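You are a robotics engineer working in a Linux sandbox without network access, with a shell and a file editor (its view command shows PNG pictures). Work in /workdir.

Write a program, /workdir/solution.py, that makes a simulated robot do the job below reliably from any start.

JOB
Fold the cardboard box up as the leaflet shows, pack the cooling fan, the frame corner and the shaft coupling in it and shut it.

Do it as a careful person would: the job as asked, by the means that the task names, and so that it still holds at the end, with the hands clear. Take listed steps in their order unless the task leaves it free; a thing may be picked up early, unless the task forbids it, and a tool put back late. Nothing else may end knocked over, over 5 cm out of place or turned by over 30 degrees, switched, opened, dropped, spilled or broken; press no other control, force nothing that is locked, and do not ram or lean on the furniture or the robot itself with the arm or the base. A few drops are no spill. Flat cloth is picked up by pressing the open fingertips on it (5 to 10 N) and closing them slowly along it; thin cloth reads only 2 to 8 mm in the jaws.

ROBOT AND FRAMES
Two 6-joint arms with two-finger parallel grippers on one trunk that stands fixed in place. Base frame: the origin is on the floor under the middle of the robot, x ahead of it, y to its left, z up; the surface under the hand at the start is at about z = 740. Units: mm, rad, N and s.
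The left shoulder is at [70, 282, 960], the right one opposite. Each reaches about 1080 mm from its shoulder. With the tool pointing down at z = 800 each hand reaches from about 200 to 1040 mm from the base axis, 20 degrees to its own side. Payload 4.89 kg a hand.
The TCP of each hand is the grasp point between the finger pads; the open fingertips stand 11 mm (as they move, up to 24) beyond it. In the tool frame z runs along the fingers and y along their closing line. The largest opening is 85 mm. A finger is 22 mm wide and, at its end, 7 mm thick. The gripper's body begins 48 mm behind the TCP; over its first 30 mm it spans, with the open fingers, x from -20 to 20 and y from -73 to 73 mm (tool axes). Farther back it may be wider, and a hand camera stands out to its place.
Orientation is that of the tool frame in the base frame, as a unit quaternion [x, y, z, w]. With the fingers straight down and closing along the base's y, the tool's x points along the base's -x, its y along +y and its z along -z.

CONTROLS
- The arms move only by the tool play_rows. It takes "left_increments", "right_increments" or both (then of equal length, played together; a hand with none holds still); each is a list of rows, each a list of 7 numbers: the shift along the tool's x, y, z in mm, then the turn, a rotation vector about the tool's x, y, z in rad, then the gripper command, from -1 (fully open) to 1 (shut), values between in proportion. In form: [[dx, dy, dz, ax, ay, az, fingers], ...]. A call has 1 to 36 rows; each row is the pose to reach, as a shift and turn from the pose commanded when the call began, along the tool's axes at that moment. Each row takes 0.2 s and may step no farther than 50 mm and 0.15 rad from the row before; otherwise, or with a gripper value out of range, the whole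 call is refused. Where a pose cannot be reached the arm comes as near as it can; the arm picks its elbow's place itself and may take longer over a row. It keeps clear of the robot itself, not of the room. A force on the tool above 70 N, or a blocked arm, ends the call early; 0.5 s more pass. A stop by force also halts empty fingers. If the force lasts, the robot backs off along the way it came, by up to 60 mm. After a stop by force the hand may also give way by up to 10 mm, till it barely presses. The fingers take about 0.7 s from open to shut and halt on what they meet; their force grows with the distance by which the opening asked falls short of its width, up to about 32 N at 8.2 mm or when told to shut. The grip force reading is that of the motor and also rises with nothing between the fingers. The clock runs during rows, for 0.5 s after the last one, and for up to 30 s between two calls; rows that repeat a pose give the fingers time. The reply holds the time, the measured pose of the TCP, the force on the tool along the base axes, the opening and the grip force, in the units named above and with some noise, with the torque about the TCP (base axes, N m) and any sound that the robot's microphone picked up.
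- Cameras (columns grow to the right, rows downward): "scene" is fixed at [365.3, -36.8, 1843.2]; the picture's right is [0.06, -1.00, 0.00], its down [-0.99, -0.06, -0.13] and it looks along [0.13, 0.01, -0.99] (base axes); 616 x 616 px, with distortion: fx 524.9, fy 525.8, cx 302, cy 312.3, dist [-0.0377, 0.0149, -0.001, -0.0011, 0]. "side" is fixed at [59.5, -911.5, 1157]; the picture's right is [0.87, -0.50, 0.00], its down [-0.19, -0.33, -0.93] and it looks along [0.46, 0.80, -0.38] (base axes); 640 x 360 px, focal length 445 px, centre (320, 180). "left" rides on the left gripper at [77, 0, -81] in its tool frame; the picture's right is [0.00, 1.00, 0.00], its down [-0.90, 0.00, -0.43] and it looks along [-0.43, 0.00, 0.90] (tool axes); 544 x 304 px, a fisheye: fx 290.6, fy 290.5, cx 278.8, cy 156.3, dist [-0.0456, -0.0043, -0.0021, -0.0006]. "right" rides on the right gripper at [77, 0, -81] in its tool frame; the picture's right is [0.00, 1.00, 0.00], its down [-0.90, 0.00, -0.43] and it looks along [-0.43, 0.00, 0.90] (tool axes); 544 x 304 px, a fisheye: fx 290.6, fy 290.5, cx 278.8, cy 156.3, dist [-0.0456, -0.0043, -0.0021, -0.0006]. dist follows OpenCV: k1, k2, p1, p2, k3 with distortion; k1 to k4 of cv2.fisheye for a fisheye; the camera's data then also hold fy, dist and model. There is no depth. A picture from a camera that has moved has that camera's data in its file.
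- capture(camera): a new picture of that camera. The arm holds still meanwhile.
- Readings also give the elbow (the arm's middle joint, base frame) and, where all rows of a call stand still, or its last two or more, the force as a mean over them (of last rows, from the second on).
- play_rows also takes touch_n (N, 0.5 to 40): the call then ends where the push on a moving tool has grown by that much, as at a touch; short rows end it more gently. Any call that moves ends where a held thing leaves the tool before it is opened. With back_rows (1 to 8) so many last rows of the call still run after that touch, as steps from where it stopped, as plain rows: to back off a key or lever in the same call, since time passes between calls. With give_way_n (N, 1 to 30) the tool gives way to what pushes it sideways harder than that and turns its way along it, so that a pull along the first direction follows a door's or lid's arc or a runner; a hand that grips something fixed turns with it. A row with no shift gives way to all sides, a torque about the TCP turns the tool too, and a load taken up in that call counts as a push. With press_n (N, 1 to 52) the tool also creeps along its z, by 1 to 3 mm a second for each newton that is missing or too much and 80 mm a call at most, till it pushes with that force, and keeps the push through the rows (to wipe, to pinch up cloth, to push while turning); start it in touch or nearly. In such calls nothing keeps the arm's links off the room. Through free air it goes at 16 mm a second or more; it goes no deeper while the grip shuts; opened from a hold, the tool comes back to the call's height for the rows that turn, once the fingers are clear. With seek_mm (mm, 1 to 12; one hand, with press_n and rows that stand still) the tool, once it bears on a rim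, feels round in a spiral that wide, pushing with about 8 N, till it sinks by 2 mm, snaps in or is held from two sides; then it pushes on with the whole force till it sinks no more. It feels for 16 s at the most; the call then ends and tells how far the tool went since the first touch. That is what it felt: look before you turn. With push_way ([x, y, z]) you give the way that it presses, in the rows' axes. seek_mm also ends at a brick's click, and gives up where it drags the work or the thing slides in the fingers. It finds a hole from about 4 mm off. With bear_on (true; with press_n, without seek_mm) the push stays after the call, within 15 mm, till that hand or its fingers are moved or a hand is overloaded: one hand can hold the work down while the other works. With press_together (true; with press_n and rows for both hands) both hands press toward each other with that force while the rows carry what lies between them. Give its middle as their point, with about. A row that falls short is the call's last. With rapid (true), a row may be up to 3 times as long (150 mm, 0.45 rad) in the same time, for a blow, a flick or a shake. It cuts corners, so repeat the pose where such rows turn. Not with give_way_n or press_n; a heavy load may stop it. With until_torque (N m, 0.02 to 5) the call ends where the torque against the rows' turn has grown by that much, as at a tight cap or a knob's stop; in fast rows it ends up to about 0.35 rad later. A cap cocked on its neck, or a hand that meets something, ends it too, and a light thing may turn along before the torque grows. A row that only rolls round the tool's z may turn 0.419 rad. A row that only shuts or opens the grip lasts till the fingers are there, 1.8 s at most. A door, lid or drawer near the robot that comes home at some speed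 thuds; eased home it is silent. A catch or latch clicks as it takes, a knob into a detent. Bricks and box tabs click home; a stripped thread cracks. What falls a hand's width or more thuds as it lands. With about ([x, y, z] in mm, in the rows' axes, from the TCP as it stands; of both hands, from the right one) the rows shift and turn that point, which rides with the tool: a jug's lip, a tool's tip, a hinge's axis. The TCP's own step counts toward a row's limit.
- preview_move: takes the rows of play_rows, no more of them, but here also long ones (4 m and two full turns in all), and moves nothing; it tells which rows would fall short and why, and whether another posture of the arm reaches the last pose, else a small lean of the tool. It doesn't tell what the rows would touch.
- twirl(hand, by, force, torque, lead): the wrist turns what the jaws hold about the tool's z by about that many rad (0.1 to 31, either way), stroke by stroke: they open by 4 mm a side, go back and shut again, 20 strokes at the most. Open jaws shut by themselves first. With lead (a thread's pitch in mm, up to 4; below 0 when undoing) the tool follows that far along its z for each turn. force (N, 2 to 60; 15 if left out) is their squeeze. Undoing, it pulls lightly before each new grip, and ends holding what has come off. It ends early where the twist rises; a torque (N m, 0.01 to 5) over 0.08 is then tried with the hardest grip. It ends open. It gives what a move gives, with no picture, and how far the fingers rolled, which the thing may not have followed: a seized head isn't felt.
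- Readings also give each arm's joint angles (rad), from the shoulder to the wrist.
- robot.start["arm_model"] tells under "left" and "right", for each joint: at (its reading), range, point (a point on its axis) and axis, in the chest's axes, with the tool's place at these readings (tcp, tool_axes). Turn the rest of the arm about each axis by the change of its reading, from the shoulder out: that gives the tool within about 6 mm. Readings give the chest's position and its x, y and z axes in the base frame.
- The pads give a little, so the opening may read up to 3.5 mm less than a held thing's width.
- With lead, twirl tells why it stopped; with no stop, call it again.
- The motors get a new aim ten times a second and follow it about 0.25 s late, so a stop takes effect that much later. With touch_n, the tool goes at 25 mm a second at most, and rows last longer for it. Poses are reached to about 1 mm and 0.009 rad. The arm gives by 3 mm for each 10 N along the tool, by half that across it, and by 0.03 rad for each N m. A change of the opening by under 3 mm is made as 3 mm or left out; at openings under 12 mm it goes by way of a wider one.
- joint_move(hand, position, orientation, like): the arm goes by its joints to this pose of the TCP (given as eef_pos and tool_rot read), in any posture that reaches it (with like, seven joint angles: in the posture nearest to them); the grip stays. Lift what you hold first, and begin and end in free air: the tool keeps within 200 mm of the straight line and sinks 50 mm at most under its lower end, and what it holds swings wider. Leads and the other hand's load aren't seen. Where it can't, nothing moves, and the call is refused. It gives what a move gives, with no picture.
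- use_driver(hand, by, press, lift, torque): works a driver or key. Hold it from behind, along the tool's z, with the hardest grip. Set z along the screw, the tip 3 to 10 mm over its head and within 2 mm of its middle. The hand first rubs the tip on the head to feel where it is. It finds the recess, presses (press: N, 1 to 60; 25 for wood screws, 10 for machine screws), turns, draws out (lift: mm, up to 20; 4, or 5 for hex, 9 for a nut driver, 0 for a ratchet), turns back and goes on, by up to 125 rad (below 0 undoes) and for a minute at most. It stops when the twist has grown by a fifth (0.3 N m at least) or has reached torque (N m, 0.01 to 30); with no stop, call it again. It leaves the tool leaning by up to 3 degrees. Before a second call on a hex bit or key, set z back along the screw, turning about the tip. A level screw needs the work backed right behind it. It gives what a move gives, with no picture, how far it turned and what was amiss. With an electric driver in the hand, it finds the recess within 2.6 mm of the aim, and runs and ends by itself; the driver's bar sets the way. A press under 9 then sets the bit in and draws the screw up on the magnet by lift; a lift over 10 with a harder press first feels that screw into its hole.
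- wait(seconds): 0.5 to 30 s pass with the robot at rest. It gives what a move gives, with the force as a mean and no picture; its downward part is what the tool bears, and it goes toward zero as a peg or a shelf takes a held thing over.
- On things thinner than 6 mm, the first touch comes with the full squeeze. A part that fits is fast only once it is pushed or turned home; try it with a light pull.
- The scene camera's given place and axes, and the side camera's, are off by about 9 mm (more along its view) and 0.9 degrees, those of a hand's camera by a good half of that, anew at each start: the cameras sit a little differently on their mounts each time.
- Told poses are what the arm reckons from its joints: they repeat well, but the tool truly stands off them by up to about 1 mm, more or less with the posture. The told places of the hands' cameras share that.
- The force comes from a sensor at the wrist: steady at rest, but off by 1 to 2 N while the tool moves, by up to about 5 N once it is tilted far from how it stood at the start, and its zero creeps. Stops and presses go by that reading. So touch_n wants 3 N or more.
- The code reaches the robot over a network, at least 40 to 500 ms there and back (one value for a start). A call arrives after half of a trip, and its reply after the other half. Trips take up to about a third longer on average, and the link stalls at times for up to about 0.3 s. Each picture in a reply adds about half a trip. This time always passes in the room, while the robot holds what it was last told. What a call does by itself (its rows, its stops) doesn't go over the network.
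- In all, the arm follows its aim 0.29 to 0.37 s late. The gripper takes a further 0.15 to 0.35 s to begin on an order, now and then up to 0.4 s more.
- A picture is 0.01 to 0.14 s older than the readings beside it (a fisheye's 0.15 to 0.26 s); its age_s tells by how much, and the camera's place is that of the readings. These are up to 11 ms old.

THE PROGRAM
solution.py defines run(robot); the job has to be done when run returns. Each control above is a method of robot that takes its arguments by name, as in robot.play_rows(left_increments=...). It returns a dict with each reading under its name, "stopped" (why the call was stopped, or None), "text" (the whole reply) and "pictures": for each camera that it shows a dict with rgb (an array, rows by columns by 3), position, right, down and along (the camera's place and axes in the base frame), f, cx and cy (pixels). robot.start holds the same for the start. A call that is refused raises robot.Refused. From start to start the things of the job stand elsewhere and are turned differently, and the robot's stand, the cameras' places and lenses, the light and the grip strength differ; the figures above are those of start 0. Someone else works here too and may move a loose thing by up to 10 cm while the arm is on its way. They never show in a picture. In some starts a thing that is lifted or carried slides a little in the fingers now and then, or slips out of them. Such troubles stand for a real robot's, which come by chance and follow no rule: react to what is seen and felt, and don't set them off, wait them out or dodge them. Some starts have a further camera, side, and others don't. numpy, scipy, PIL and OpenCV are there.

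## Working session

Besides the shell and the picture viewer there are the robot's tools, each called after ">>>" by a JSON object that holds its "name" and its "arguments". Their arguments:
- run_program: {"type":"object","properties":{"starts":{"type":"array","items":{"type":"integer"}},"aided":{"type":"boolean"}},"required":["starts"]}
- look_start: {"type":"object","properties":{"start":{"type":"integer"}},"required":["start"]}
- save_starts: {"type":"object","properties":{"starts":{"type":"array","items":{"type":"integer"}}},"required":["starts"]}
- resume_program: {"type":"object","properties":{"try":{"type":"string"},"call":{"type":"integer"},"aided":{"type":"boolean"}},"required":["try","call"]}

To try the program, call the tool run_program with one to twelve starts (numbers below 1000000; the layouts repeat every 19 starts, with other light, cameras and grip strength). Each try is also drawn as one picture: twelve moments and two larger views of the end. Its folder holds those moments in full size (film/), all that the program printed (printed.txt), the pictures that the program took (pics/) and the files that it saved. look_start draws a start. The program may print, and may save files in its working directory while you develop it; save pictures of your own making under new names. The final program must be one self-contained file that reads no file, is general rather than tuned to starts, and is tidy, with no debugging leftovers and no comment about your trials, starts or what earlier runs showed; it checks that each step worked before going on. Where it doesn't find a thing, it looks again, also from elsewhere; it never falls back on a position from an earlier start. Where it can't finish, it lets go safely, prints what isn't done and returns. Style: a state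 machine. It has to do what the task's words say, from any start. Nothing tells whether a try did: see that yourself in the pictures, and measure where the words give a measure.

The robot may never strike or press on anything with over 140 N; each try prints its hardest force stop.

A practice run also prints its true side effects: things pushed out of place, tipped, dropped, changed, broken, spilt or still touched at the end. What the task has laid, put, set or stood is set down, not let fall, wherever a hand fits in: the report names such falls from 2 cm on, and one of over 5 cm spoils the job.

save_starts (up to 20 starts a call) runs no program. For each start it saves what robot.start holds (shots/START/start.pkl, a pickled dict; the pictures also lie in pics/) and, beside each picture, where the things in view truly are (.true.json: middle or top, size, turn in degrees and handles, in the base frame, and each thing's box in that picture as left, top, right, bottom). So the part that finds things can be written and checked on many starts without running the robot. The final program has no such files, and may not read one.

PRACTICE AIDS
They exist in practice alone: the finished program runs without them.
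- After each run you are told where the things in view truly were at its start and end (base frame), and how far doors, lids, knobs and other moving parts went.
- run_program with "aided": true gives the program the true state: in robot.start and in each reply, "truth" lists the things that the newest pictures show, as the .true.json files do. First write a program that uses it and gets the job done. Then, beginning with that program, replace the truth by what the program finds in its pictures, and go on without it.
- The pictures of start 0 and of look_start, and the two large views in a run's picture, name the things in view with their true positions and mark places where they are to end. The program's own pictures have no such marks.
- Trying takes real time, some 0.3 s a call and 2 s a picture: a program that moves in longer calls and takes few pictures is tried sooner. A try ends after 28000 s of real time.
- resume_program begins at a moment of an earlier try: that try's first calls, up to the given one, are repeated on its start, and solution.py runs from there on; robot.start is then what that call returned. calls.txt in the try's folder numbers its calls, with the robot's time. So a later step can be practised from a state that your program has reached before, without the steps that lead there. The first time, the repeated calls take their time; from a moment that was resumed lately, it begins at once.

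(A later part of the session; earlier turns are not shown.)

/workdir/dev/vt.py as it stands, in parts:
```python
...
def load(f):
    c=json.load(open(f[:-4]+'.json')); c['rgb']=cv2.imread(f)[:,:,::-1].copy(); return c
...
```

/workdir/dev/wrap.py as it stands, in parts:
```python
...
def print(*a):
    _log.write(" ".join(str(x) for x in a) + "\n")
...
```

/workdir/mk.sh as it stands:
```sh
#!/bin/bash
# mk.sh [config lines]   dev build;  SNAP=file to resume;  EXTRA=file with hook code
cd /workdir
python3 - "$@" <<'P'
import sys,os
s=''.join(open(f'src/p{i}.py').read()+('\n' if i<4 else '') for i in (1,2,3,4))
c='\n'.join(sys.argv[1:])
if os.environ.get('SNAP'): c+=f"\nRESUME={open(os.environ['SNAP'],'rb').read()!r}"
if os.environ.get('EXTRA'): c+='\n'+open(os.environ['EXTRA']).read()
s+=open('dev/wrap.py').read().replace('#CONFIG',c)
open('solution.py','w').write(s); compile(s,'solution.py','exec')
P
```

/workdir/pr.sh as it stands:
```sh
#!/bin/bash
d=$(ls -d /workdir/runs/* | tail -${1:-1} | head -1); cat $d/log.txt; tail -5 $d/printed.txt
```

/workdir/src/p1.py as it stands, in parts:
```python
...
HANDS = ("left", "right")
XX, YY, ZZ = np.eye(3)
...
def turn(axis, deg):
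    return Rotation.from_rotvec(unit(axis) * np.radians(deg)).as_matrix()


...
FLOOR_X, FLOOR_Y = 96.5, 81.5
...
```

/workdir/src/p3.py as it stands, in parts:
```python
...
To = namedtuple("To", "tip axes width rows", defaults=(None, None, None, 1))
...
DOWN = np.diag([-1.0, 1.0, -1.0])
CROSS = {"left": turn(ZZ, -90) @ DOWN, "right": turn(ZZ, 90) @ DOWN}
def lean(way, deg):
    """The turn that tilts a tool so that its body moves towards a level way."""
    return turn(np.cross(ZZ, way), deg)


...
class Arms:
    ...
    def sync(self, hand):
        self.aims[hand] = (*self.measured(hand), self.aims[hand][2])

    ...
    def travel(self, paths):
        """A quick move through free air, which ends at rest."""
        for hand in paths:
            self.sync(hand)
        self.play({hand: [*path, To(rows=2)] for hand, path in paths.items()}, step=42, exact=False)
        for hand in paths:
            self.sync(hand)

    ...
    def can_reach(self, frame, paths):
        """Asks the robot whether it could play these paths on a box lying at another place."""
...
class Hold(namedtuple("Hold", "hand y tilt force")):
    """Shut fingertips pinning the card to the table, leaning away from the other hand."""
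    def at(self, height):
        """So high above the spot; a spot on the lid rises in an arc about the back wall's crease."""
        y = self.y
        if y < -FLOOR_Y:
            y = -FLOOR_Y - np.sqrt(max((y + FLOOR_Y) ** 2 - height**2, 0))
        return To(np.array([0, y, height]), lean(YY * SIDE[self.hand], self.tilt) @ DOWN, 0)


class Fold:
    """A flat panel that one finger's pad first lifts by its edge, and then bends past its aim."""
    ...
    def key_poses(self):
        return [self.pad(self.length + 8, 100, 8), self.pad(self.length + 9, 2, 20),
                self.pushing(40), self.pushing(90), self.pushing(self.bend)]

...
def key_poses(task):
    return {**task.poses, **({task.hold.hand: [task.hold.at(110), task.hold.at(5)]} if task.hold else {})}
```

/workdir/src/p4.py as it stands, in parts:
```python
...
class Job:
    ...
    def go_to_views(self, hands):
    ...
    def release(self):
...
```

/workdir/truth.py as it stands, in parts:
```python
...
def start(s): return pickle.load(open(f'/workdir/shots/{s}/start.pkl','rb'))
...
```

```bash
cd /workdir && ./pr.sh | cut -c1-230
```

```text
== FAR_WING #0 323s pics 0 F.back ear=85 N.back ear=85 F.side=90 N.side=90 inner=85 front=90 rim=94 F.front ear=90 N.front ear=90
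    #2 327s R [  1.2 -45.4 107. ] F[-0.5 -0.2 -0.6] w0   
    #3 330s L [-40.7  89.7 235.6] F[ 0.3  0.  -0.2] w85 R [ -39.2 -255.4  235.1] F[ 0.1  1.  -0.4] w85   
  #5 330s fit l+r q0.89 [90. 88.] [ 455.7 -216.5   -0.9] moved [ 0.9 -2.2 -0.2] err [ 1.7 -0.5  0.1]   0.2s
  plan BACK_WALL from [ 455.7 -216.5   -0.9] margin [125.2] to None  12 previews 0.8s
BACK_WALL: there is no room for this step
    #18 336s L [-41.7  92.3 285.9] F[ 0.  -0.5 -0.9] w85 R [ -39.2 -253.2  284.5] F[ 0.3  0.3 -0.5] w85   
    #19 338s L [-40.1  90.2 235. ] F[ 0.1  0.9 -0.4] w85 R [ -40.2 -254.9  235.1] F[-0.3  0.3  0.4] w85   
  #21 338s fit l+r q0.89 [89. 89.] [ 455.5 -216.1   -0.9] moved [-0.2  0.4 -0. ] err [ 1.5 -0.1  0.1]   0.1s
== BACK_WALL #21 338s pics 4 
  #24 338s fit l+r q0.89 [91. 88.] [ 455.5 -216.1   -0.9] moved [-0.  0.  0.] err [ 1.5 -0.1  0.1]   0.1s
  plan BACK_WALL from [ 455.5 -216.1   -0.9] margin [124.9] to None  12 previews 0.8s
BACK_WALL: there is no room for this step
    #37 344s L [-40.1  90.2 284.4] F[ 0.3  0.2 -0.3] w85 R [ -39.8 -255.5  285.1] F[-0.3  0.6 -1. ] w85   
    #38 346s L [-39.5  89.7 235. ] F[0.5 0.  0.1] w85 R [ -39.9 -254.9  235.2] F[-0.2  0.3  0.4] w85   
  #40 346s fit l+r q0.89 [90. 89.] [ 455.6 -216.4   -0.9] moved [ 0.2 -0.3 -0. ] err [ 1.6 -0.4  0.1]   0.1s
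== BACK_WALL #40 346s pics 8 
  #43 346s fit l+r q0.89 [90. 88.] [ 455.6 -216.4   -0.9] moved [ 0. -0. -0.] err [ 1.6 -0.4  0.1]   0.1s
  plan BACK_WALL from [ 455.6 -216.4   -0.9] margin [125.] to [ 420.  -316.4   20. ] work [107.4] body [24.2] 10 previews 0.7s
    #54 352s R [ 450.  -716.8  234.6] F[-0.3  0.6 -0.4] w85   
    #55 354s L [ 0.1 78.1 68.4] F[ 0.2 -0.1 -0.4] w40   
    #56 356s L [-0.1 78.3 34.3] F[ 0.3 -0.1  0.1] w40   
    #57 358s L [ 0.1 78.  34.5] F[-0.1 -0.4  0. ] w10   
    #58 362s L [-61.3 -28.   34.6] F[ 0.8 -0.2 -0.1] w10   
    #59 365s L [  0.3  78.1 109.7] F[-0.4 -0.1 -0.5] w35   
    #60 367s L [-18.2  82.  235. ] F[-0.  -0.6 -0.6] w85 R [ -40.3 -254.5  235.5] F[-0.   0.5 -0.5] w85   
  #62 367s fit l+r q0.93 [94. 91.] [ 419.9 -316.7   19.9] moved [-0.1 -0.3 -0.1] err [ 0.9  0.3 -0.1]   0.1s
  #64 367s fit l+r q0.93 [94. 92.] [ 419.9 -316.7   19.9] moved [0.1 0.  0. ] err [ 0.9  0.3 -0.1]   0.1s
    #65 371s L [449.7  63.4 234.6] F[ 0.1 -0.4 -0.2] w85   
    #66 374s R [ 1.1 78.1 68.2] F[ 0.4  0.6 -0.1] w40   
    #67 377s R [-0.5 78.4 34.9] F[-0.1  0.1  0.2] w40   
    #68 379s R [-0.2 78.2 33.9] F[0.1 0.8 0.5] w10  inner=88 
    #69 386s R [   0.9 -114.9  161.8] F[-2.  -1.4  1.4] w10  back=88 F.back ear=90 N.back ear=90 tilt 88
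    #70 394s R [  0.4   0.5 234.9] F[-0.3  0.6 -1.3] w35  back=32 F.back ear=85 N.back ear=85 rim=91 
    #71 397s L [-19.2  82.9 235.6] F[ 0.1 -0.   0.5] w85 R [ -40.  -254.7  234.8] F[-0.1  0.6 -0.5] w85   
  #73 397s fit l+r q0.89 [90. 89.] [ 420.4 -317.7   20.2] moved [ 0.5 -1.   0.2] err [ 1.4 -0.7  0.2]   0.1s
== FAR_WING #73 397s pics 16 
    #75 401s L [   0.1 -133.5   73.8] F[-0.6  0.6  0.6] w0   
    #76 405s L [   0.3 -168.8   15.9] F[-0.8 -0.1 -0.1] w0   tilt 30
    #77 407s L [  -0.2 -170.3    6.1] F[-0.2 -1.1  1.1] w0 stopped in row 9 (left hand): touch back=30 tilt 30
    #78 409s L [   1.1 -177.5    6.1] F[ -0.8 -13.1  30.2] w0 the left forearm leant on something, up to 64 N | hardest press of base, trunk or arm so far: 62 N back=26 tilt 25
  #79 409s fit r q0.77 [77.] [ 425.1 -327.9   20.3] moved [  4.7 -10.1   0.1] err [-1.9  8.1  0.3] {'floor': 26}  0.1s
    #80 415s R [ 130.9 -233.1   48.5] F[-0.1  0.5 -0.3] w30 the left forearm leant on something, up to 75 N | hardest press of base, trunk or arm so far: 74 N back=24 tilt 24
    #81 417s R [ 131.5 -231.9   10. ] F[-0.1  0.4  0.1] w30 hardest press of base, trunk or arm so far: 74 N  tilt 24
    #82 419s R [ 131.4 -231.6    2.7] F[0.4 0.5 0.2] w30 hardest press of base, trunk or arm so far: 74 N | stopped in row 6 (right hand): touch  tilt 24
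    #83 420s R [ 112.1 -232.6    3. ] F[ 1.8 -0.7 -0.6] w30 hardest press of base, trunk or arm so far: 74 N  tilt 24
FAR_WING: the edge of the far wing panel is not felt
    #84 424s R [ 114.9 -232.6  129.3] F[-0.3  0.6 -0.8] w30 hardest press of base, trunk or arm so far: 74 N  tilt 24
    #85 427s L [ -0.8 -80.5 120.9] F[-1.4 -1.1 -0.4] w0 hardest press of base, trunk or arm so far: 74 N  
    #86 431s L [-22.1  83.5 235.4] F[-0.2 -0.3 -0.4] w85 R [ -39.8 -256.5  235.5] F[ 0.7  0.7 -0.6] w85 hardest press of base, trunk or arm so far: 74 N  
  #88 431s fit l+r q0.90 [90. 91.] [ 424.9 -334.8   18. ] moved [-0.2 -6.9 -2.3] err [ 0.9 -0.8 -0. ] {'back': 24}  0.1s
== FAR_WING #88 431s pics 19 
    #90 435s L [   0.5 -132.8   71.7] F[-0.6 -0.3 -0.4] w0 hardest press of base, trunk or arm so far: 74 N  
    #91 438s L [   0.1 -168.4   15.8] F[-0.8  0.2  0.8] w0 hardest press of base, trunk or arm so far: 74 N  tilt 18
    #92 441s L [   0.2 -168.7    5.8] F[-0.2  0.2  2. ] w0 hardest press of base, trunk or arm so far: 74 N | stopped in row 9 (left hand): touch  tilt 25
    #93 443s L [   1.1 -175.4    6.2] F[-0.7 -4.8 35.3] w0 the left forearm leant on something, up to 48 N | hardest press of base, trunk or arm so far: 74 N back=21 tilt 21
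  #94 443s fit r q0.82 [82.] [ 428.6 -342.3   17.9] moved [ 3.8 -7.5 -0.1] err [-1.4  4.7 -0.1] {'floor': 25}  0.1s
    #95 445s R [  18.6 -238.5  194.2] F[ 0.4  0.6 -1.3] w30 the left forearm leant on something, up to 72 N | hardest press of base, trunk or arm so far: 74 N | stopped in row 6 (left hand): the arm was blocked (forearm on somethi
FAR_WING: stopped in row 6 (left hand): the arm was blocked (forearm on something outside); the commanded pose is now the measured one
    #96 449s R [  19.3 -240.9  242.2] F[-0.3  0.3 -0.4] w30 the left forearm leant on something, up to 63 N | hardest press of base, trunk or arm so far: 74 N  tilt 19
    #97 452s L [ -0.7 -80.5  85.5] F[-1.  -0.9 -0.6] w0 the left forearm leant on something, up to 48 N | hardest press of base, trunk or arm so far: 74 N back=24 
    #98 456s L [-29.   86.8 235.4] F[ 0.6 -0.7 -0.4] w85 R [ -40.5 -253.1  236.6] F[ 0.1  0.3 -0.9] w85 hardest press of base, trunk or arm so far: 74 N  
  #100 456s fit l+r q0.92 [95. 91.] [ 424.1 -332.3   18. ] moved [-4.5 10.   0.1] err [ 1.1 -0.3  0. ] {'back': 24}  0.1s
== FAR_WING #100 456s pics 22 
    #102 460s L [   0.2 -133.    72.3] F[0.4 0.4 0.1] w0 hardest press of base, trunk or arm so far: 74 N  
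    #103 463s L [   0.4 -169.5   16.5] F[-0.4  0.3  0.4] w0 hardest press of base, trunk or arm so far: 74 N  tilt 17
    #104 466s L [   0.1 -170.     5.9] F[-0.4 -1.   1.7] w0 hardest press of base, trunk or arm so far: 74 N | stopped in row 9 (left hand): touch  tilt 23
    #105 468s L [   0.9 -175.2    6.1] F[-1.  -7.7 39.4] w0 the left forearm leant on something, up to 45 N | hardest press of base, trunk or arm so far: 74 N back=19 tilt 19
  #106 468s fit r q0.82 [82.] [ 428.3 -340.2   17.9] moved [ 4.2 -7.9 -0.2] err [ 0.3  3.8 -0.1] {'floor': 24}  0.1s
    #107 471s R [ 123.8 -232.1  118. ] F[ 0.3  0.7 -0.5] w30 the left forearm leant on something, up to 75 N | hardest press of base, trunk or arm so far: 75 N | stopped in row 15 (left hand): the arm was blocked (forearm on somet
FAR_WING: stopped in row 15 (left hand): the arm was blocked (forearm on something outside); the commanded pose is now the measured one
    #108 475s R [ 126.3 -234.4  166.5] F[-0.1  1.  -1.2] w30 the left forearm leant on something, up to 40 N | hardest press of base, trunk or arm so far: 75 N  tilt 17
    #109 479s L [  0.1 -80.9  90.4] F[-0.3 -0.5  0.8] w0 the left forearm leant on something, up to 10 N | hardest press of base, trunk or arm so far: 75 N back=21 N.back ear=84 inner=89 
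    #110 483s L [-28.4  85.5 235.7] F[-0.2  0.1  0.2] w85 R [ -41.2 -254.8  235.5] F[ 0.5  0.2 -0.8] w85 hardest press of base, trunk or arm so far: 75 N  
  #112 483s fit l+r q0.92 [94. 91.] [ 424.7 -332.9   18.1] moved [-3.6  7.3  0.2] err [ 0.7 -0.9  0.1] {'back': 20}  0.1s
== FAR_WING #112 483s pics 25 
    #114 487s L [  -0.7 -131.8   71.2] F[-0.3 -0.   0.3] w0 hardest press of base, trunk or arm so far: 75 N  
    #115 491s L [   0.4 -168.9   15.9] F[-1.1  0.6  0.5] w0 hardest press of base, trunk or arm so far: 75 N  tilt 14
    #116 493s L [   0.  -169.9    6.2] F[-0.8 -1.   2. ] w0 hardest press of base, trunk or arm so far: 75 N | stopped in row 9 (left hand): touch  tilt 21
    #117 495s L [   0.8 -175.     6.1] F[ -1.4 -10.7  31.7] w0 the left forearm leant on something, up to 44 N | hardest press of base, trunk or arm so far: 75 N back=17 tilt 17
  #118 495s fit r q0.82 [82.] [ 428.5 -339.    17.9] moved [ 3.9 -6.1 -0.2] err [-0.5  4.  -0.1] {'floor': 22}  0.1s
    #119 497s R [ -28.9 -253.2  217. ] F[-0.6  0.7  0.5] w30 the left forearm leant on something, up to 71 N | hardest press of base, trunk or arm so far: 75 N | stopped in row 3 (left hand): the arm was blocked (forearm on someth
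FAR_WING: stopped in row 3 (left hand): the arm was blocked (forearm on something outside); the commanded pose is now the measured one
    #120 500s R [ -29.6 -254.2  266.2] F[ 0.   0.4 -0.5] w30 the left forearm leant on something, up to 52 N | hardest press of base, trunk or arm so far: 75 N  tilt 14
    #121 504s L [ -0.2 -82.8  88.9] F[-0.4 -0.5 -0.9] w0 the left forearm leant on something, up to 30 N | hardest press of base, trunk or arm so far: 75 N back=18 
    #122 508s L [-26.8  86.3 235.6] F[-0.2 -1.  -1.1] w85 R [ -41.2 -253.9  235.5] F[ 0.1  0.2 -0.9] w85 hardest press of base, trunk or arm so far: 75 N  
  #124 508s fit l+r q0.93 [93. 92.] [ 424.6 -330.9   18. ] moved [-3.9  8.1  0.1] err [0.6 0.1 0. ] {'back': 18}  0.1s
== FAR_WING #124 508s pics 28 
    #126 511s L [  -1.7 -132.4   71.7] F[-1.   0.4  0.2] w0 hardest press of base, trunk or arm so far: 75 N  
    #127 515s L [   0.  -169.4   15.8] F[-0.7 -0.3  0.5] w0 hardest press of base, trunk or arm so far: 75 N  tilt 11
    #128 517s L [  -0.2 -170.5    6. ] F[-1.  -0.6  0.3] w0 hardest press of base, trunk or arm so far: 75 N | stopped in row 10 (left hand): touch back=16 tilt 16
    #129 519s L [  -0.2 -170.6    5.9] F[-2.3  9.2 43.8] w0 hardest press of base, trunk or arm so far: 75 N back=13 tilt 13
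  #130 519s fit r q0.85 [85.] [ 425.2 -331.7   18. ] moved [ 0.6 -0.7 -0.1] err [ 0.2  2.3 -0. ] {'floor': 19}  0.1s
    #131 525s R [ 131.7 -232.2   49.1] F[-0.   0.6  0.2] w30 hardest press of base, trunk or arm so far: 75 N  tilt 13
    #132 527s R [ 131.1 -232.    10.4] F[-0.4  0.  -0.1] w30 hardest press of base, trunk or arm so far: 75 N  tilt 13
    #133 529s R [ 131.  -232.6    2.6] F[-0.   0.5  0.3] w30 hardest press of base, trunk or arm so far: 75 N | stopped in row 7 (right hand): touch  tilt 13
    #134 531s R [ 121.3 -231.9    4.6] F[19.   0.5 -0.9] w32 hardest press of base, trunk or arm so far: 75 N F.lid wing=4 tilt 13
    #135 533s R [ 112.6 -231.8   29.7] F[11.9  1.3  2.4] w32 hardest press of base, trunk or arm so far: 75 N F.lid wing=37 tilt 13
    #136 534s R [ 126.3 -231.5   18.1] F[-0.4  0.5 -1. ] w30 hardest press of base, trunk or arm so far: 75 N F.lid wing=14 tilt 13
    #137 536s R [ 118.8 -231.7    7.2] F[7.9 1.6 0.5] w31 hardest press of base, trunk or arm so far: 75 N  tilt 12
    #138 544s R [  87.6 -231.9   88.1] F[-0.2  0.4 -0.7] w30 hardest press of base, trunk or arm so far: 75 N F.lid wing=94 tilt 12
    #139 548s R [ -40.  -255.6  234.5] F[ 0.1  0.4 -0.7] w85 hardest press of base, trunk or arm so far: 75 N  tilt 12
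  #140 548s fit r q0.80 [80.] [ 425.9 -332.2   17.8] moved [ 0.7 -0.6 -0.2] err [-0.1  1.8 -0.2] {'floor': 19, 'far wing': 90}  0.1s
== NEAR_WING #140 548s pics 30 
    #142 553s R [-130.8 -232.2   50.5] F[-0.2  0.2  0.3] w30 hardest press of base, trunk or arm so far: 75 N  tilt 12
    #143 555s R [-131.5 -231.9    9.8] F[-0.1 -0.2 -0.1] w30 hardest press of base, trunk or arm so far: 75 N  tilt 12
    #144 557s R [-130.9 -232.7    2.8] F[-0.  -0.4  0.7] w30 hardest press of base, trunk or arm so far: 75 N | stopped in row 6 (right hand): touch  tilt 12
    #145 559s R [-123.  -232.     2.4] F[-16.2  -1.3   0.8] w32 hardest press of base, trunk or arm so far: 75 N  tilt 12
    #146 561s R [-115.1 -232.2   28.4] F[-12.7   0.2   2.9] w31 hardest press of base, trunk or arm so far: 75 N N.lid wing=34 tilt 12
    #147 562s R [-127.6 -232.1   19.6] F[ 0.1 -0.4 -0.5] w30 hardest press of base, trunk or arm so far: 75 N N.lid wing=12 tilt 12
    #148 564s R [-120.9 -232.1    8.7] F[-14.2  -0.1   1.7] w31 hardest press of base, trunk or arm so far: 75 N  tilt 12
    #149 572s R [ -89.4 -231.2   90.8] F[ 0.1 -0.  -1.1] w30 hardest press of base, trunk or arm so far: 75 N F.back ear=84 N.lid wing=93 tilt 12
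    #150 576s R [ -39.4 -255.   234.9] F[ 0.1 -0.1 -1.2] w85 hardest press of base, trunk or arm so far: 75 N  tilt 12
  #151 576s fit r q0.77 [77.] [ 425.9 -332.8   17.8] moved [-0.  -0.6 -0. ] err [-0.1  1.2 -0.2] {'floor': 20}  0.1s
== FLAP #151 576s pics 31 
    #152 580s L [  1.1 -84.1  93.9] F[-0.6  0.1 -0.7] w0 hardest press of base, trunk or arm so far: 75 N back=15 rim=89 
    #153 583s L [-26.3  85.6 235.2] F[-0.1 -0.7 -1.2] w85 hardest press of base, trunk or arm so far: 75 N  
  #155 583s fit l+r q0.89 [89. 89.] [ 424.5 -328.9   17.6] moved [-1.4  4.  -0.2] err [ 0.5 -0.9 -0.4] {'back': 15}  0.2s
  plan FLAP from [ 424.5 -328.9   17.6] margin [-11.6] to [ 380.  -278.9    0. ] work [60.8] body [88.4] 1 previews 0.4s
    #157 587s R [ 450.5 -727.8  235.1] F[ 0.   0.4 -0.6] w85 hardest press of base, trunk or arm so far: 75 N  
    #158 589s L [-0.8 77.4 67.6] F[ 0.2  0.  -0.7] w40 hardest press of base, trunk or arm so far: 75 N  
    #159 592s L [-0.1 78.1 34.9] F[-0.3 -0.2 -0.2] w40 hardest press of base, trunk or arm so far: 75 N  
    #160 594s L [ 0.  77.9 34.7] F[-0.3 -0.1 -0.1] w10 hardest press of base, trunk or arm so far: 75 N inner=91 
    #161 597s L [ -3.2 135.5  34.3] F[-0.4 -1.2 -1.3] w10 hardest press of base, trunk or arm so far: 75 N  
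    #162 600s L [  0.4  78.8 109.7] F[ 0.3 -0.9 -0.8] w35 hardest press of base, trunk or arm so far: 75 N  
    #163 603s L [ -5.5  89.8 235.1] F[ 0.7 -0.5 -0.1] w85 R [  -4.  -255.1  235.2] F[-0.1 -0.1 -0.3] w85 hardest press of base, trunk or arm so far: 75 N  
  #165 603s fit l+r q0.74 [64. 81.] [ 382.3 -279.4   -0.3] moved [ 2.3 -0.6 -0.3] err [ 2.3 -0.4 -0.3] {'back': 18}  0.2s
  #165 603s fit l+r q0.77 [68. 84.] [ 382.3 -279.3   -0.3] moved [ 2.3  3.6 -0.3] err [ 2.3 -0.3 -0.3] {'back': 17}  0.2s
    #166 607s L [  -1.1 -133.2   72.5] F[-0.3 -0.2  0.5] w0 hardest press of base, trunk or arm so far: 75 N  
    #167 610s L [   0.4 -168.3   16.5] F[-0.3 -0.4 -0.1] w0 hardest press of base, trunk or arm so far: 75 N  tilt 8
    #168 613s L [   0.6 -169.4    6. ] F[-0.2 -0.4  1.2] w0 hardest press of base, trunk or arm so far: 75 N | stopped in row 9 (left hand): touch  tilt 15
    #169 615s L [   0.4 -169.3    5.6] F[-7.7  8.1 45. ] w0 hardest press of base, trunk or arm so far: 75 N  tilt 15
  #170 615s fit r q0.76 [76.] [ 381.7 -279.1   -0.1] moved [-0.6  0.2  0.2] err [ 1.7  2.9 -0.1] {'floor': 20}  0.1s
    #171 618s R [  35.7 -328.9   48.8] F[-0.2 -0.2 -0.4] w30 hardest press of base, trunk or arm so far: 75 N  tilt 15
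    #172 621s R [  34.2 -328.5   10.8] F[-0.1 -0.2 -0.3] w30 hardest press of base, trunk or arm so far: 75 N  tilt 15
    #173 623s R [  34.9 -328.1    2.5] F[ 1.3 -0.1  0.5] w30 hardest press of base, trunk or arm so far: 75 N | stopped in row 7 (right hand): touch  tilt 15
    #174 624s R [  34.9 -320.6    3.7] F[ -0.4 -15.7  -0.5] w32 hardest press of base, trunk or arm so far: 75 N lid flap=2 tilt 15
    #175 627s R [  35.3 -312.3   28.9] F[ -2.8 -11.2   2.8] w31 hardest press of base, trunk or arm so far: 75 N lid flap=35 tilt 15
    #176 628s R [  35.6 -324.    18.7] F[-0.2  0.8 -0.4] w30 hardest press of base, trunk or arm so far: 75 N lid flap=13 tilt 15
    #177 630s R [  35.1 -317.9    8. ] F[ -1.1 -11.    0.9] w31 hardest press of base, trunk or arm so far: 75 N  tilt 15
    #178 636s R [  34.3 -285.    89.6] F[-0.3 -0.2 -1.1] w30 hardest press of base, trunk or arm so far: 75 N lid flap=55 tilt 16
    #179 638s R [  -5.6 -256.   234.9] F[-0.3  0.3 -0.8] w85 hardest press of base, trunk or arm so far: 75 N  tilt 16
  #180 638s fit r q0.78 [78.] [ 381.8 -279.3    0.1] moved [ 0.1 -0.2  0.1] err [0.8 3.7 0.1] {'floor': 21}  0.1s
== PACK #180 638s pics 37 
== end #180 638s pics 37 {'BACK_WALL0': 2, 'FAR_WING0': 4}
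```

```bash
cd /workdir && python3 - <<'P'
import pickle,numpy as np
np.set_printoptions(precision=1,suppress=True)
s=pickle.load(open('shots/9/start.pkl','rb'))
for h in ('left',):
    m=s['arm_model'][h]
    for k,v in m.items(): print(k,np.array(v).round(2).tolist())
P
cat > dev/x5.py <<'P'
STOP='FAR_WING'
def HOOK(job,state):
    if state: return
    arms=job.arms; job.release(); job.go_to_views(HANDS)
    def tipped(hand,sx,l0,a,y=40,cross=None):
        R,h=turn(XX,a),np.array([0,-FLOOR_Y,1.5])
        return To(h+R@(np.array([sx*96.5,y,35])-h),R@lean(YY,l0)@CROSS[cross or hand],0)
    places=[(x,y,0) for y in (-330,-200,-70,60) for x in (400,460,530)]
    print(places)
    def row(name,paths): print(f"{name:40s}",' '.join('#' if arms.can_reach(p,paths) else '.' for p in places))
    arms.aims['left']=(np.array([450,420,1000.]),DOWN,85); 
    job.arms.frame=np.zeros(3); arms.sync('left'); arms.travel({'left':[To((450,400,260),DOWN,85)]}); job.arms.frame=job.pose
    for sx in (1,-1):
        for l0 in (20,35,45):
            for cr in HANDS:
                row(f"R tip sx{sx} l{l0} {cr}",{'right':[tipped('right',sx,l0,a,cross=cr) for a in (0,30,60,90)]})
    job.go_to_views(HANDS)
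    for tilt,hy,wy in ((42,-170,-232),(25,-170,-232),(18,-170,-232),(18,-170,-250),(10,-170,-250),(18,-155,-250)):
        hold=Hold('left',hy,tilt,45)
        for nm in ('far wing','near wing'):
            f=Fold(nm,'right',CROSS['right'],wy*YY,36,38,176,10,(88,112))
            row(f"hold {tilt} {hy} {wy} {nm}",{'right':f.key_poses(),'left':[hold.at(110),hold.at(5)]})
    hold=Hold('right',-262,42,45)
    for nm in ('far wing','near wing'):
        f=Fold(nm,'left',CROSS['left'],-204*YY,36,38,176,10,(88,112))
        row(f"swapped {nm}",{'left':f.key_poses(),'right':[hold.at(110),hold.at(5)]})
P
SNAP=runs/033_start9/snap_136_FAR_WING.b64 EXTRA=dev/x5.py ./mk.sh "VERBOSE=1"
```

```text
at [-0.12, -0.17, 0.0, 1.9, 1.73, 1.57, -0.12]
range [[-2.97, 2.97], [-1.66, 1.95], [0.0, 0.0], [0.03, 2.86], [-1.15, 4.76], [-2.97, 2.97], [-3.05, 3.05]]
point [[60.0, 420.0, 0.0], [76.4, 283.0, 0.0], [76.4, 283.0, 0.0], [-8.7, 404.7, 419.2], [375.5, 450.8, 356.6], [390.7, 324.7, 356.6], [490.0, 336.7, 256.6]]
axis [[0.0, 0.0, -1.0], [-0.12, 0.99, 0.0], [0.0, 0.0, 0.0], [-0.12, 0.99, 0.0], [0.12, -0.99, 0.0], [0.99, 0.12, 0.0], [-0.0, -0.0, 1.0]]Traceback (most recent call last):
  File "<stdin>", line 6, in <module>
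numpy._core._exceptions._UFuncOutputCastingError: Cannot cast ufunc 'multiply' output from dtype('float64') to dtype('bool') with casting rule 'same_kind'
```

>>> {"name": "resume_program", "arguments": {"try": "033_start9", "call": 136, "aided": false}}

```text
start 9: the program ran to its end; ended at 379 s after 316 calls; force stops 0; side effects: none; picture: runs/040_start9/film.png
truly, at the start (base frame, mm): cardboard box middle [420.0, -55.0, 741.0], turned -179.0 degrees; cooling fan middle [543.0, 267.0, 758.0], turned -118.0 degrees; cardboard box inside top [420.0, -57.0, 743.0], turned -179.0 degrees; frame corner middle [472.0, 315.0, 762.0], turned -132.0 degrees; shaft coupling middle [402.0, 363.0, 763.0], turned -124.0 degrees; cardboard box leaflet middle [707.0, -160.0, 873.0], turned -89.0 degrees; cardboard box left side middle [544.0, -52.0, 741.0], turned to 0.0 degrees (shut 90.0, open 0.0); cardboard box left front ear middle [541.0, 56.0, 741.0], turned to -0.0 degrees (shut 90.0, open 0.0); cardboard box left back ear middle [547.0, -160.0, 741.0], turned to 0.0 degrees (shut 90.0, open 0.0); spares board middle [472.0, 315.0, 744.0], turned -124.0 degrees; cardboard box front wall middle [417.0, 54.0, 741.0], turned to -0.0 degrees (shut 90.0, open 0.0); cardboard box wall top middle [416.0, 85.0, 741.0], turned to -0.0 degrees (shut 90.0, open 0.0); cardboard box inner wall middle [415.0, 115.0, 741.0], turned to -0.0 degrees (shut 90.0, open 0.0); cardboard box back wall middle [423.0, -164.0, 741.0], turned to -0.0 degrees (shut 90.0, open 0.0); cardboard box left lid wing middle [539.0, -269.0, 741.0], turned to 0.0 degrees (shut 90.0, open 0.0); cardboard box right side middle [296.0, -58.0, 741.0], turned to 0.0 degrees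 (shut 90.0, open 0.0)
truly, at the end (base frame, mm): cardboard box middle [454.0, -216.0, 741.0], turned 179.0 degrees; cooling fan middle [543.0, 267.0, 758.0], turned -118.0 degrees; cardboard box inside top [454.0, -218.0, 743.0], turned 179.0 degrees; frame corner middle [472.0, 315.0, 762.0], turned -132.0 degrees; shaft coupling middle [402.0, 363.0, 763.0], turned -124.0 degrees; cardboard box wall top middle [455.0, -137.0, 796.0], turned to 93.9 degrees (shut 90.0, open 0.0); cardboard box front wall middle [455.0, -134.0, 769.0], turned to 89.5 degrees (shut 90.0, open 0.0); cardboard box inner wall middle [455.0, -141.0, 769.0], turned to 85.3 degrees (shut 90.0, open 0.0); cardboard box right side middle [358.0, -215.0, 769.0], turned to 90.4 degrees (shut 90.0, open 0.0); cardboard box lid middle [452.0, -429.0, 742.0], turned to -0.2 degrees (shut 90.0, open 0.0); cardboard box lid flap middle [450.0, -529.0, 742.0], turned to 0.0 degrees (shut 90.0, open 0.0); cardboard box right lid wing middle [338.0, -431.0, 742.0], turned to 0.2 degrees (shut 90.0, open 0.0); cardboard box left side middle [551.0, -217.0, 769.0], turned to 90.4 degrees (shut 90.0, open 0.0); cardboard box right back ear middle [386.0, -296.0, 769.0], turned to 84.6 degrees (shut 90.0, open 0.0); cardboard box back wall middle [453.0, -325.0, 742.0], turned to 0.1 degrees (shut 90.0, open 0.0); cardboard box left lid wing middle [565.0, -434.0, 742.0], turned to 0.1 degrees (shut 90.0, open 0.0)
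truly, parts that move: cardboard box left side turns from 90 (shut) to 0 (open) degrees: 0 at the start, 0 to 90.4 on the way, 90.4 at the end; cardboard box left front ear turns from 90 (shut) to 0 (open) degrees: -0 at the start, -0 to -0 on the way, -0 at the end; cardboard box left back ear turns from 90 (shut) to 0 (open) degrees: 0 at the start, 0 to 84.8 on the way, 84.8 at the end; cardboard box front wall turns from 90 (shut) to 0 (open) degrees: -0 at the start, -0 to 89.5 on the way, 89.5 at the end; cardboard box wall top turns from 90 (shut) to 0 (open) degrees: -0 at the start, -0 to 93.9 on the way, 93.9 at the end; cardboard box inner wall turns from 90 (shut) to 0 (open) degrees: -0 at the start, -0 to 85.3 on the way, 85.3 at the end; cardboard box back wall turns from 90 (shut) to 0 (open) degrees: -0 at the start, -0 to 0.4 on the way, 0.1 at the end; cardboard box left lid wing turns from 90 (shut) to 0 (open) degrees: 0 at the start, 0 to 0.1 on the way, 0.1 at the end
```

```bash
cd /workdir && ./pr.sh | cut -c1-230
```

```text
== FAR_WING #0 323s pics 0 
[(400, -330, 0), (460, -330, 0), (530, -330, 0), (400, -200, 0), (460, -200, 0), (530, -200, 0), (400, -70, 0), (460, -70, 0), (530, -70, 0), (400, 60, 0), (460, 60, 0), (530, 60, 0)]
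R tip sx1 l20 left                       # # # # # # # # # # # #
R tip sx1 l20 right                      # # # # # # # # # # # #
R tip sx1 l35 left                       # # # # # # # # # # # #
R tip sx1 l35 right                      # # # # # # # # # # # #
R tip sx1 l45 left                       # # # # # # # # # # # #
R tip sx1 l45 right                      # # # # # # # # # # # #
R tip sx-1 l20 left                      # # # . # # # # # . # #
R tip sx-1 l20 right                     # # # . # # # # # . # #
R tip sx-1 l35 left                      # # # . # # # # # # # #
R tip sx-1 l35 right                     # # # . # # # # # # # #
R tip sx-1 l45 left                      # # # . # # # # # # # #
R tip sx-1 l45 right                     # # # . # # # # # # # #
hold 42 -170 -232 far wing               # # # # # # # # # # # #
hold 42 -170 -232 near wing              . . # . . . . . . . # #
hold 25 -170 -232 far wing               # # . # # # # # # # # #
hold 25 -170 -232 near wing              . . . . . . . . . . # #
hold 18 -170 -232 far wing               # . . # # # # # # # # #
hold 18 -170 -232 near wing              . . . . . . . . . . # #
hold 18 -170 -250 far wing               # . . # # # # # # # # #
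hold 18 -170 -250 near wing              . . . . . . . . . . # #
hold 10 -170 -250 far wing               . . . # # # # # # # # #
hold 10 -170 -250 near wing              . . . . . . . . . . # #
hold 18 -155 -250 far wing               # # . # # # # # # # # #
hold 18 -155 -250 near wing              . . . . . . . . . . # #
swapped far wing                         . . . . . . # . . # # #
swapped near wing                        . . . . . . . . # # # #
== end #316 357s pics 0 {}
```

```bash
cd /workdir && wc -l src/*.py bak/src_8before7/*.py && cat src/p1.py
```

```text
   127 src/p1.py
   334 src/p2.py
   334 src/p3.py
   631 src/p4.py
   125 bak/src_8before7/p1.py
   334 bak/src_8before7/p2.py
   332 bak/src_8before7/p3.py
   627 bak/src_8before7/p4.py
  2844 total
"""Folds a mailer box from its flat blank, packs three parts in it and shuts it.

Box frame: origin on the table under the middle of the box's floor, Y towards the front wall,
X towards the far side wall, z up.  Lengths are in mm, angles in degrees.
"""
import re
from collections import Counter, namedtuple
from enum import Enum, auto

import cv2
import numpy as np
from scipy.optimize import least_squares
from scipy.spatial.transform import Rotation

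TABLE_Z = 740.0
HANDS = ("left", "right")
XX, YY, ZZ = np.eye(3)
SIDE = {"left": 1, "right": -1}


class Trouble(Exception):
    """A step did not work as it should."""


# ---------------------------------------------------------------------------------------------
# Geometry

def unit(v):
    return np.asarray(v, float) / np.linalg.norm(v)


def cs(deg):
    return np.cos(np.radians(deg)), np.sin(np.radians(deg))


def turn(axis, deg):
    return Rotation.from_rotvec(unit(axis) * np.radians(deg)).as_matrix()


def wrap(deg, period=360):
    return (deg + period / 2) % period - period / 2


def placed(pose, points):
    """Points of the box frame in the base frame, for a box at pose = (x, y, turn)."""
    c, s = cs(pose[2])
    p = np.asarray(points, float)
    out = p.copy()
    out[..., 0] = pose[0] + c * p[..., 0] - s * p[..., 1]
    out[..., 1] = pose[1] + s * p[..., 0] + c * p[..., 1]
    if p.shape[-1] == 3:
        out[..., 2] += TABLE_Z
    return out


def rect(x0, x1, y0, y1):
    return np.array([(x0, y0), (x1, y0), (x1, y1), (x0, y1)], float)


def outline_points(polygon, spacing):
    """Evenly spread points on a polygon's edges, and the edges' directions there."""
    points, ways = [], []
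    for a, b in zip(polygon, np.roll(polygon, -1, 0)):
        n = max(1, int(round(np.linalg.norm(b - a) / spacing)))
        points += [a + (b - a) * (k + 0.5) / n for k in range(n)]
        ways += [unit(b - a)] * n
    return np.array(points), np.array(ways)


CARD = 3.0
FLOOR_X, FLOOR_Y = 96.5, 81.5
WALL = 55.2
EAR_Y = 78.2
LID_X, LID = 92.0, 153.1
FLAP_Y = FLOOR_Y + WALL + LID


def make_panels():
    """name: (parent, outward way, the crease's distance along it, outline in the flat blank).

    Floor and back wall have the table for a parent: either may rise about the crease between them."""
    panels = {
        "floor": (None, YY, -FLOOR_Y, rect(-FLOOR_X, FLOOR_X, -FLOOR_Y, FLOOR_Y)),
        "front": ("floor", YY, FLOOR_Y, rect(-97.5, 97.5, FLOOR_Y, 136.5)),
        "rim": ("front", YY, 136.5, rect(-93.3, 93.3, 136.5, 143.4)),
        "inner": ("rim", YY, 143.4, [(-93.3, 143.4), (93.3, 143.4), (91, 196.2), (71, 196.2),
                                     (68, 198.7), (38, 198.7), (35, 196.2), (-35, 196.2),
                                     (-38, 198.7), (-68, 198.7), (-71, 196.2), (-91, 196.2)]),
        "back": (None, -YY, FLOOR_Y, rect(-97, 97, -FLOOR_Y - WALL, -FLOOR_Y)),
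        "lid": ("back", -YY, FLOOR_Y + WALL, rect(-LID_X, LID_X, -FLAP_Y, -FLOOR_Y - WALL)),
        "flap": ("lid", -YY, FLAP_Y, [(-87, -FLAP_Y), (87, -FLAP_Y), (75.5, -336), (-75.5, -336)]),
    }
    ear = np.array([(98, EAR_Y), (149.8, EAR_Y), (149.8, 118), (139.5, 138), (98, 138)])
    wing = np.array([(LID_X, -142), (108, -149.4), (121.5, -163.6), (138.8, -193), (138.8, -264.5),
                     (LID_X, -282.5)])
    for name, sx in (("far", 1), ("near", -1)):
        side = name + " side"
        panels[side] = ("floor", sx * XX, FLOOR_X, rect(FLOOR_X, 151.5, -EAR_Y, EAR_Y) * (sx, 1))
        panels[name + " front ear"] = (side, YY, EAR_Y, ear * (sx, 1))
        panels[name + " back ear"] = (side, -YY, EAR_Y, ear * (sx, -1))
        panels[name + " wing"] = ("lid", sx * XX, LID_X, wing * (sx, 1))
    return {k: (*v[:3], np.c_[v[3], np.full(len(v[3]), CARD / 2)]) for k, v in panels.items()}


PANELS = make_panels()
EDGES = {name: outline_points(panel[3], 7) for name, panel in PANELS.items()}


def panel_frames(shape):
    """Turn and shift of each panel in the box frame; shape gives the creases' angles."""
    frames = {None: (np.eye(3), np.zeros(3))}
    for name, (parent, way, distance, _) in PANELS.items():
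        R, t = frames[parent]
        if shape.get(name):
            hinge = way * distance + ZZ * CARD / 2
            fold = turn(np.cross(way, ZZ), shape[name])
            R, t = R @ fold, t + R @ (hinge - fold @ hinge)
        frames[name] = R, t
    return frames


def panel_outlines(shape):
    """Points round each panel, in the box frame."""
    frames = panel_frames(shape)
    return [EDGES[name][0] @ frames[name][0].T + frames[name][1] for name in PANELS]
```

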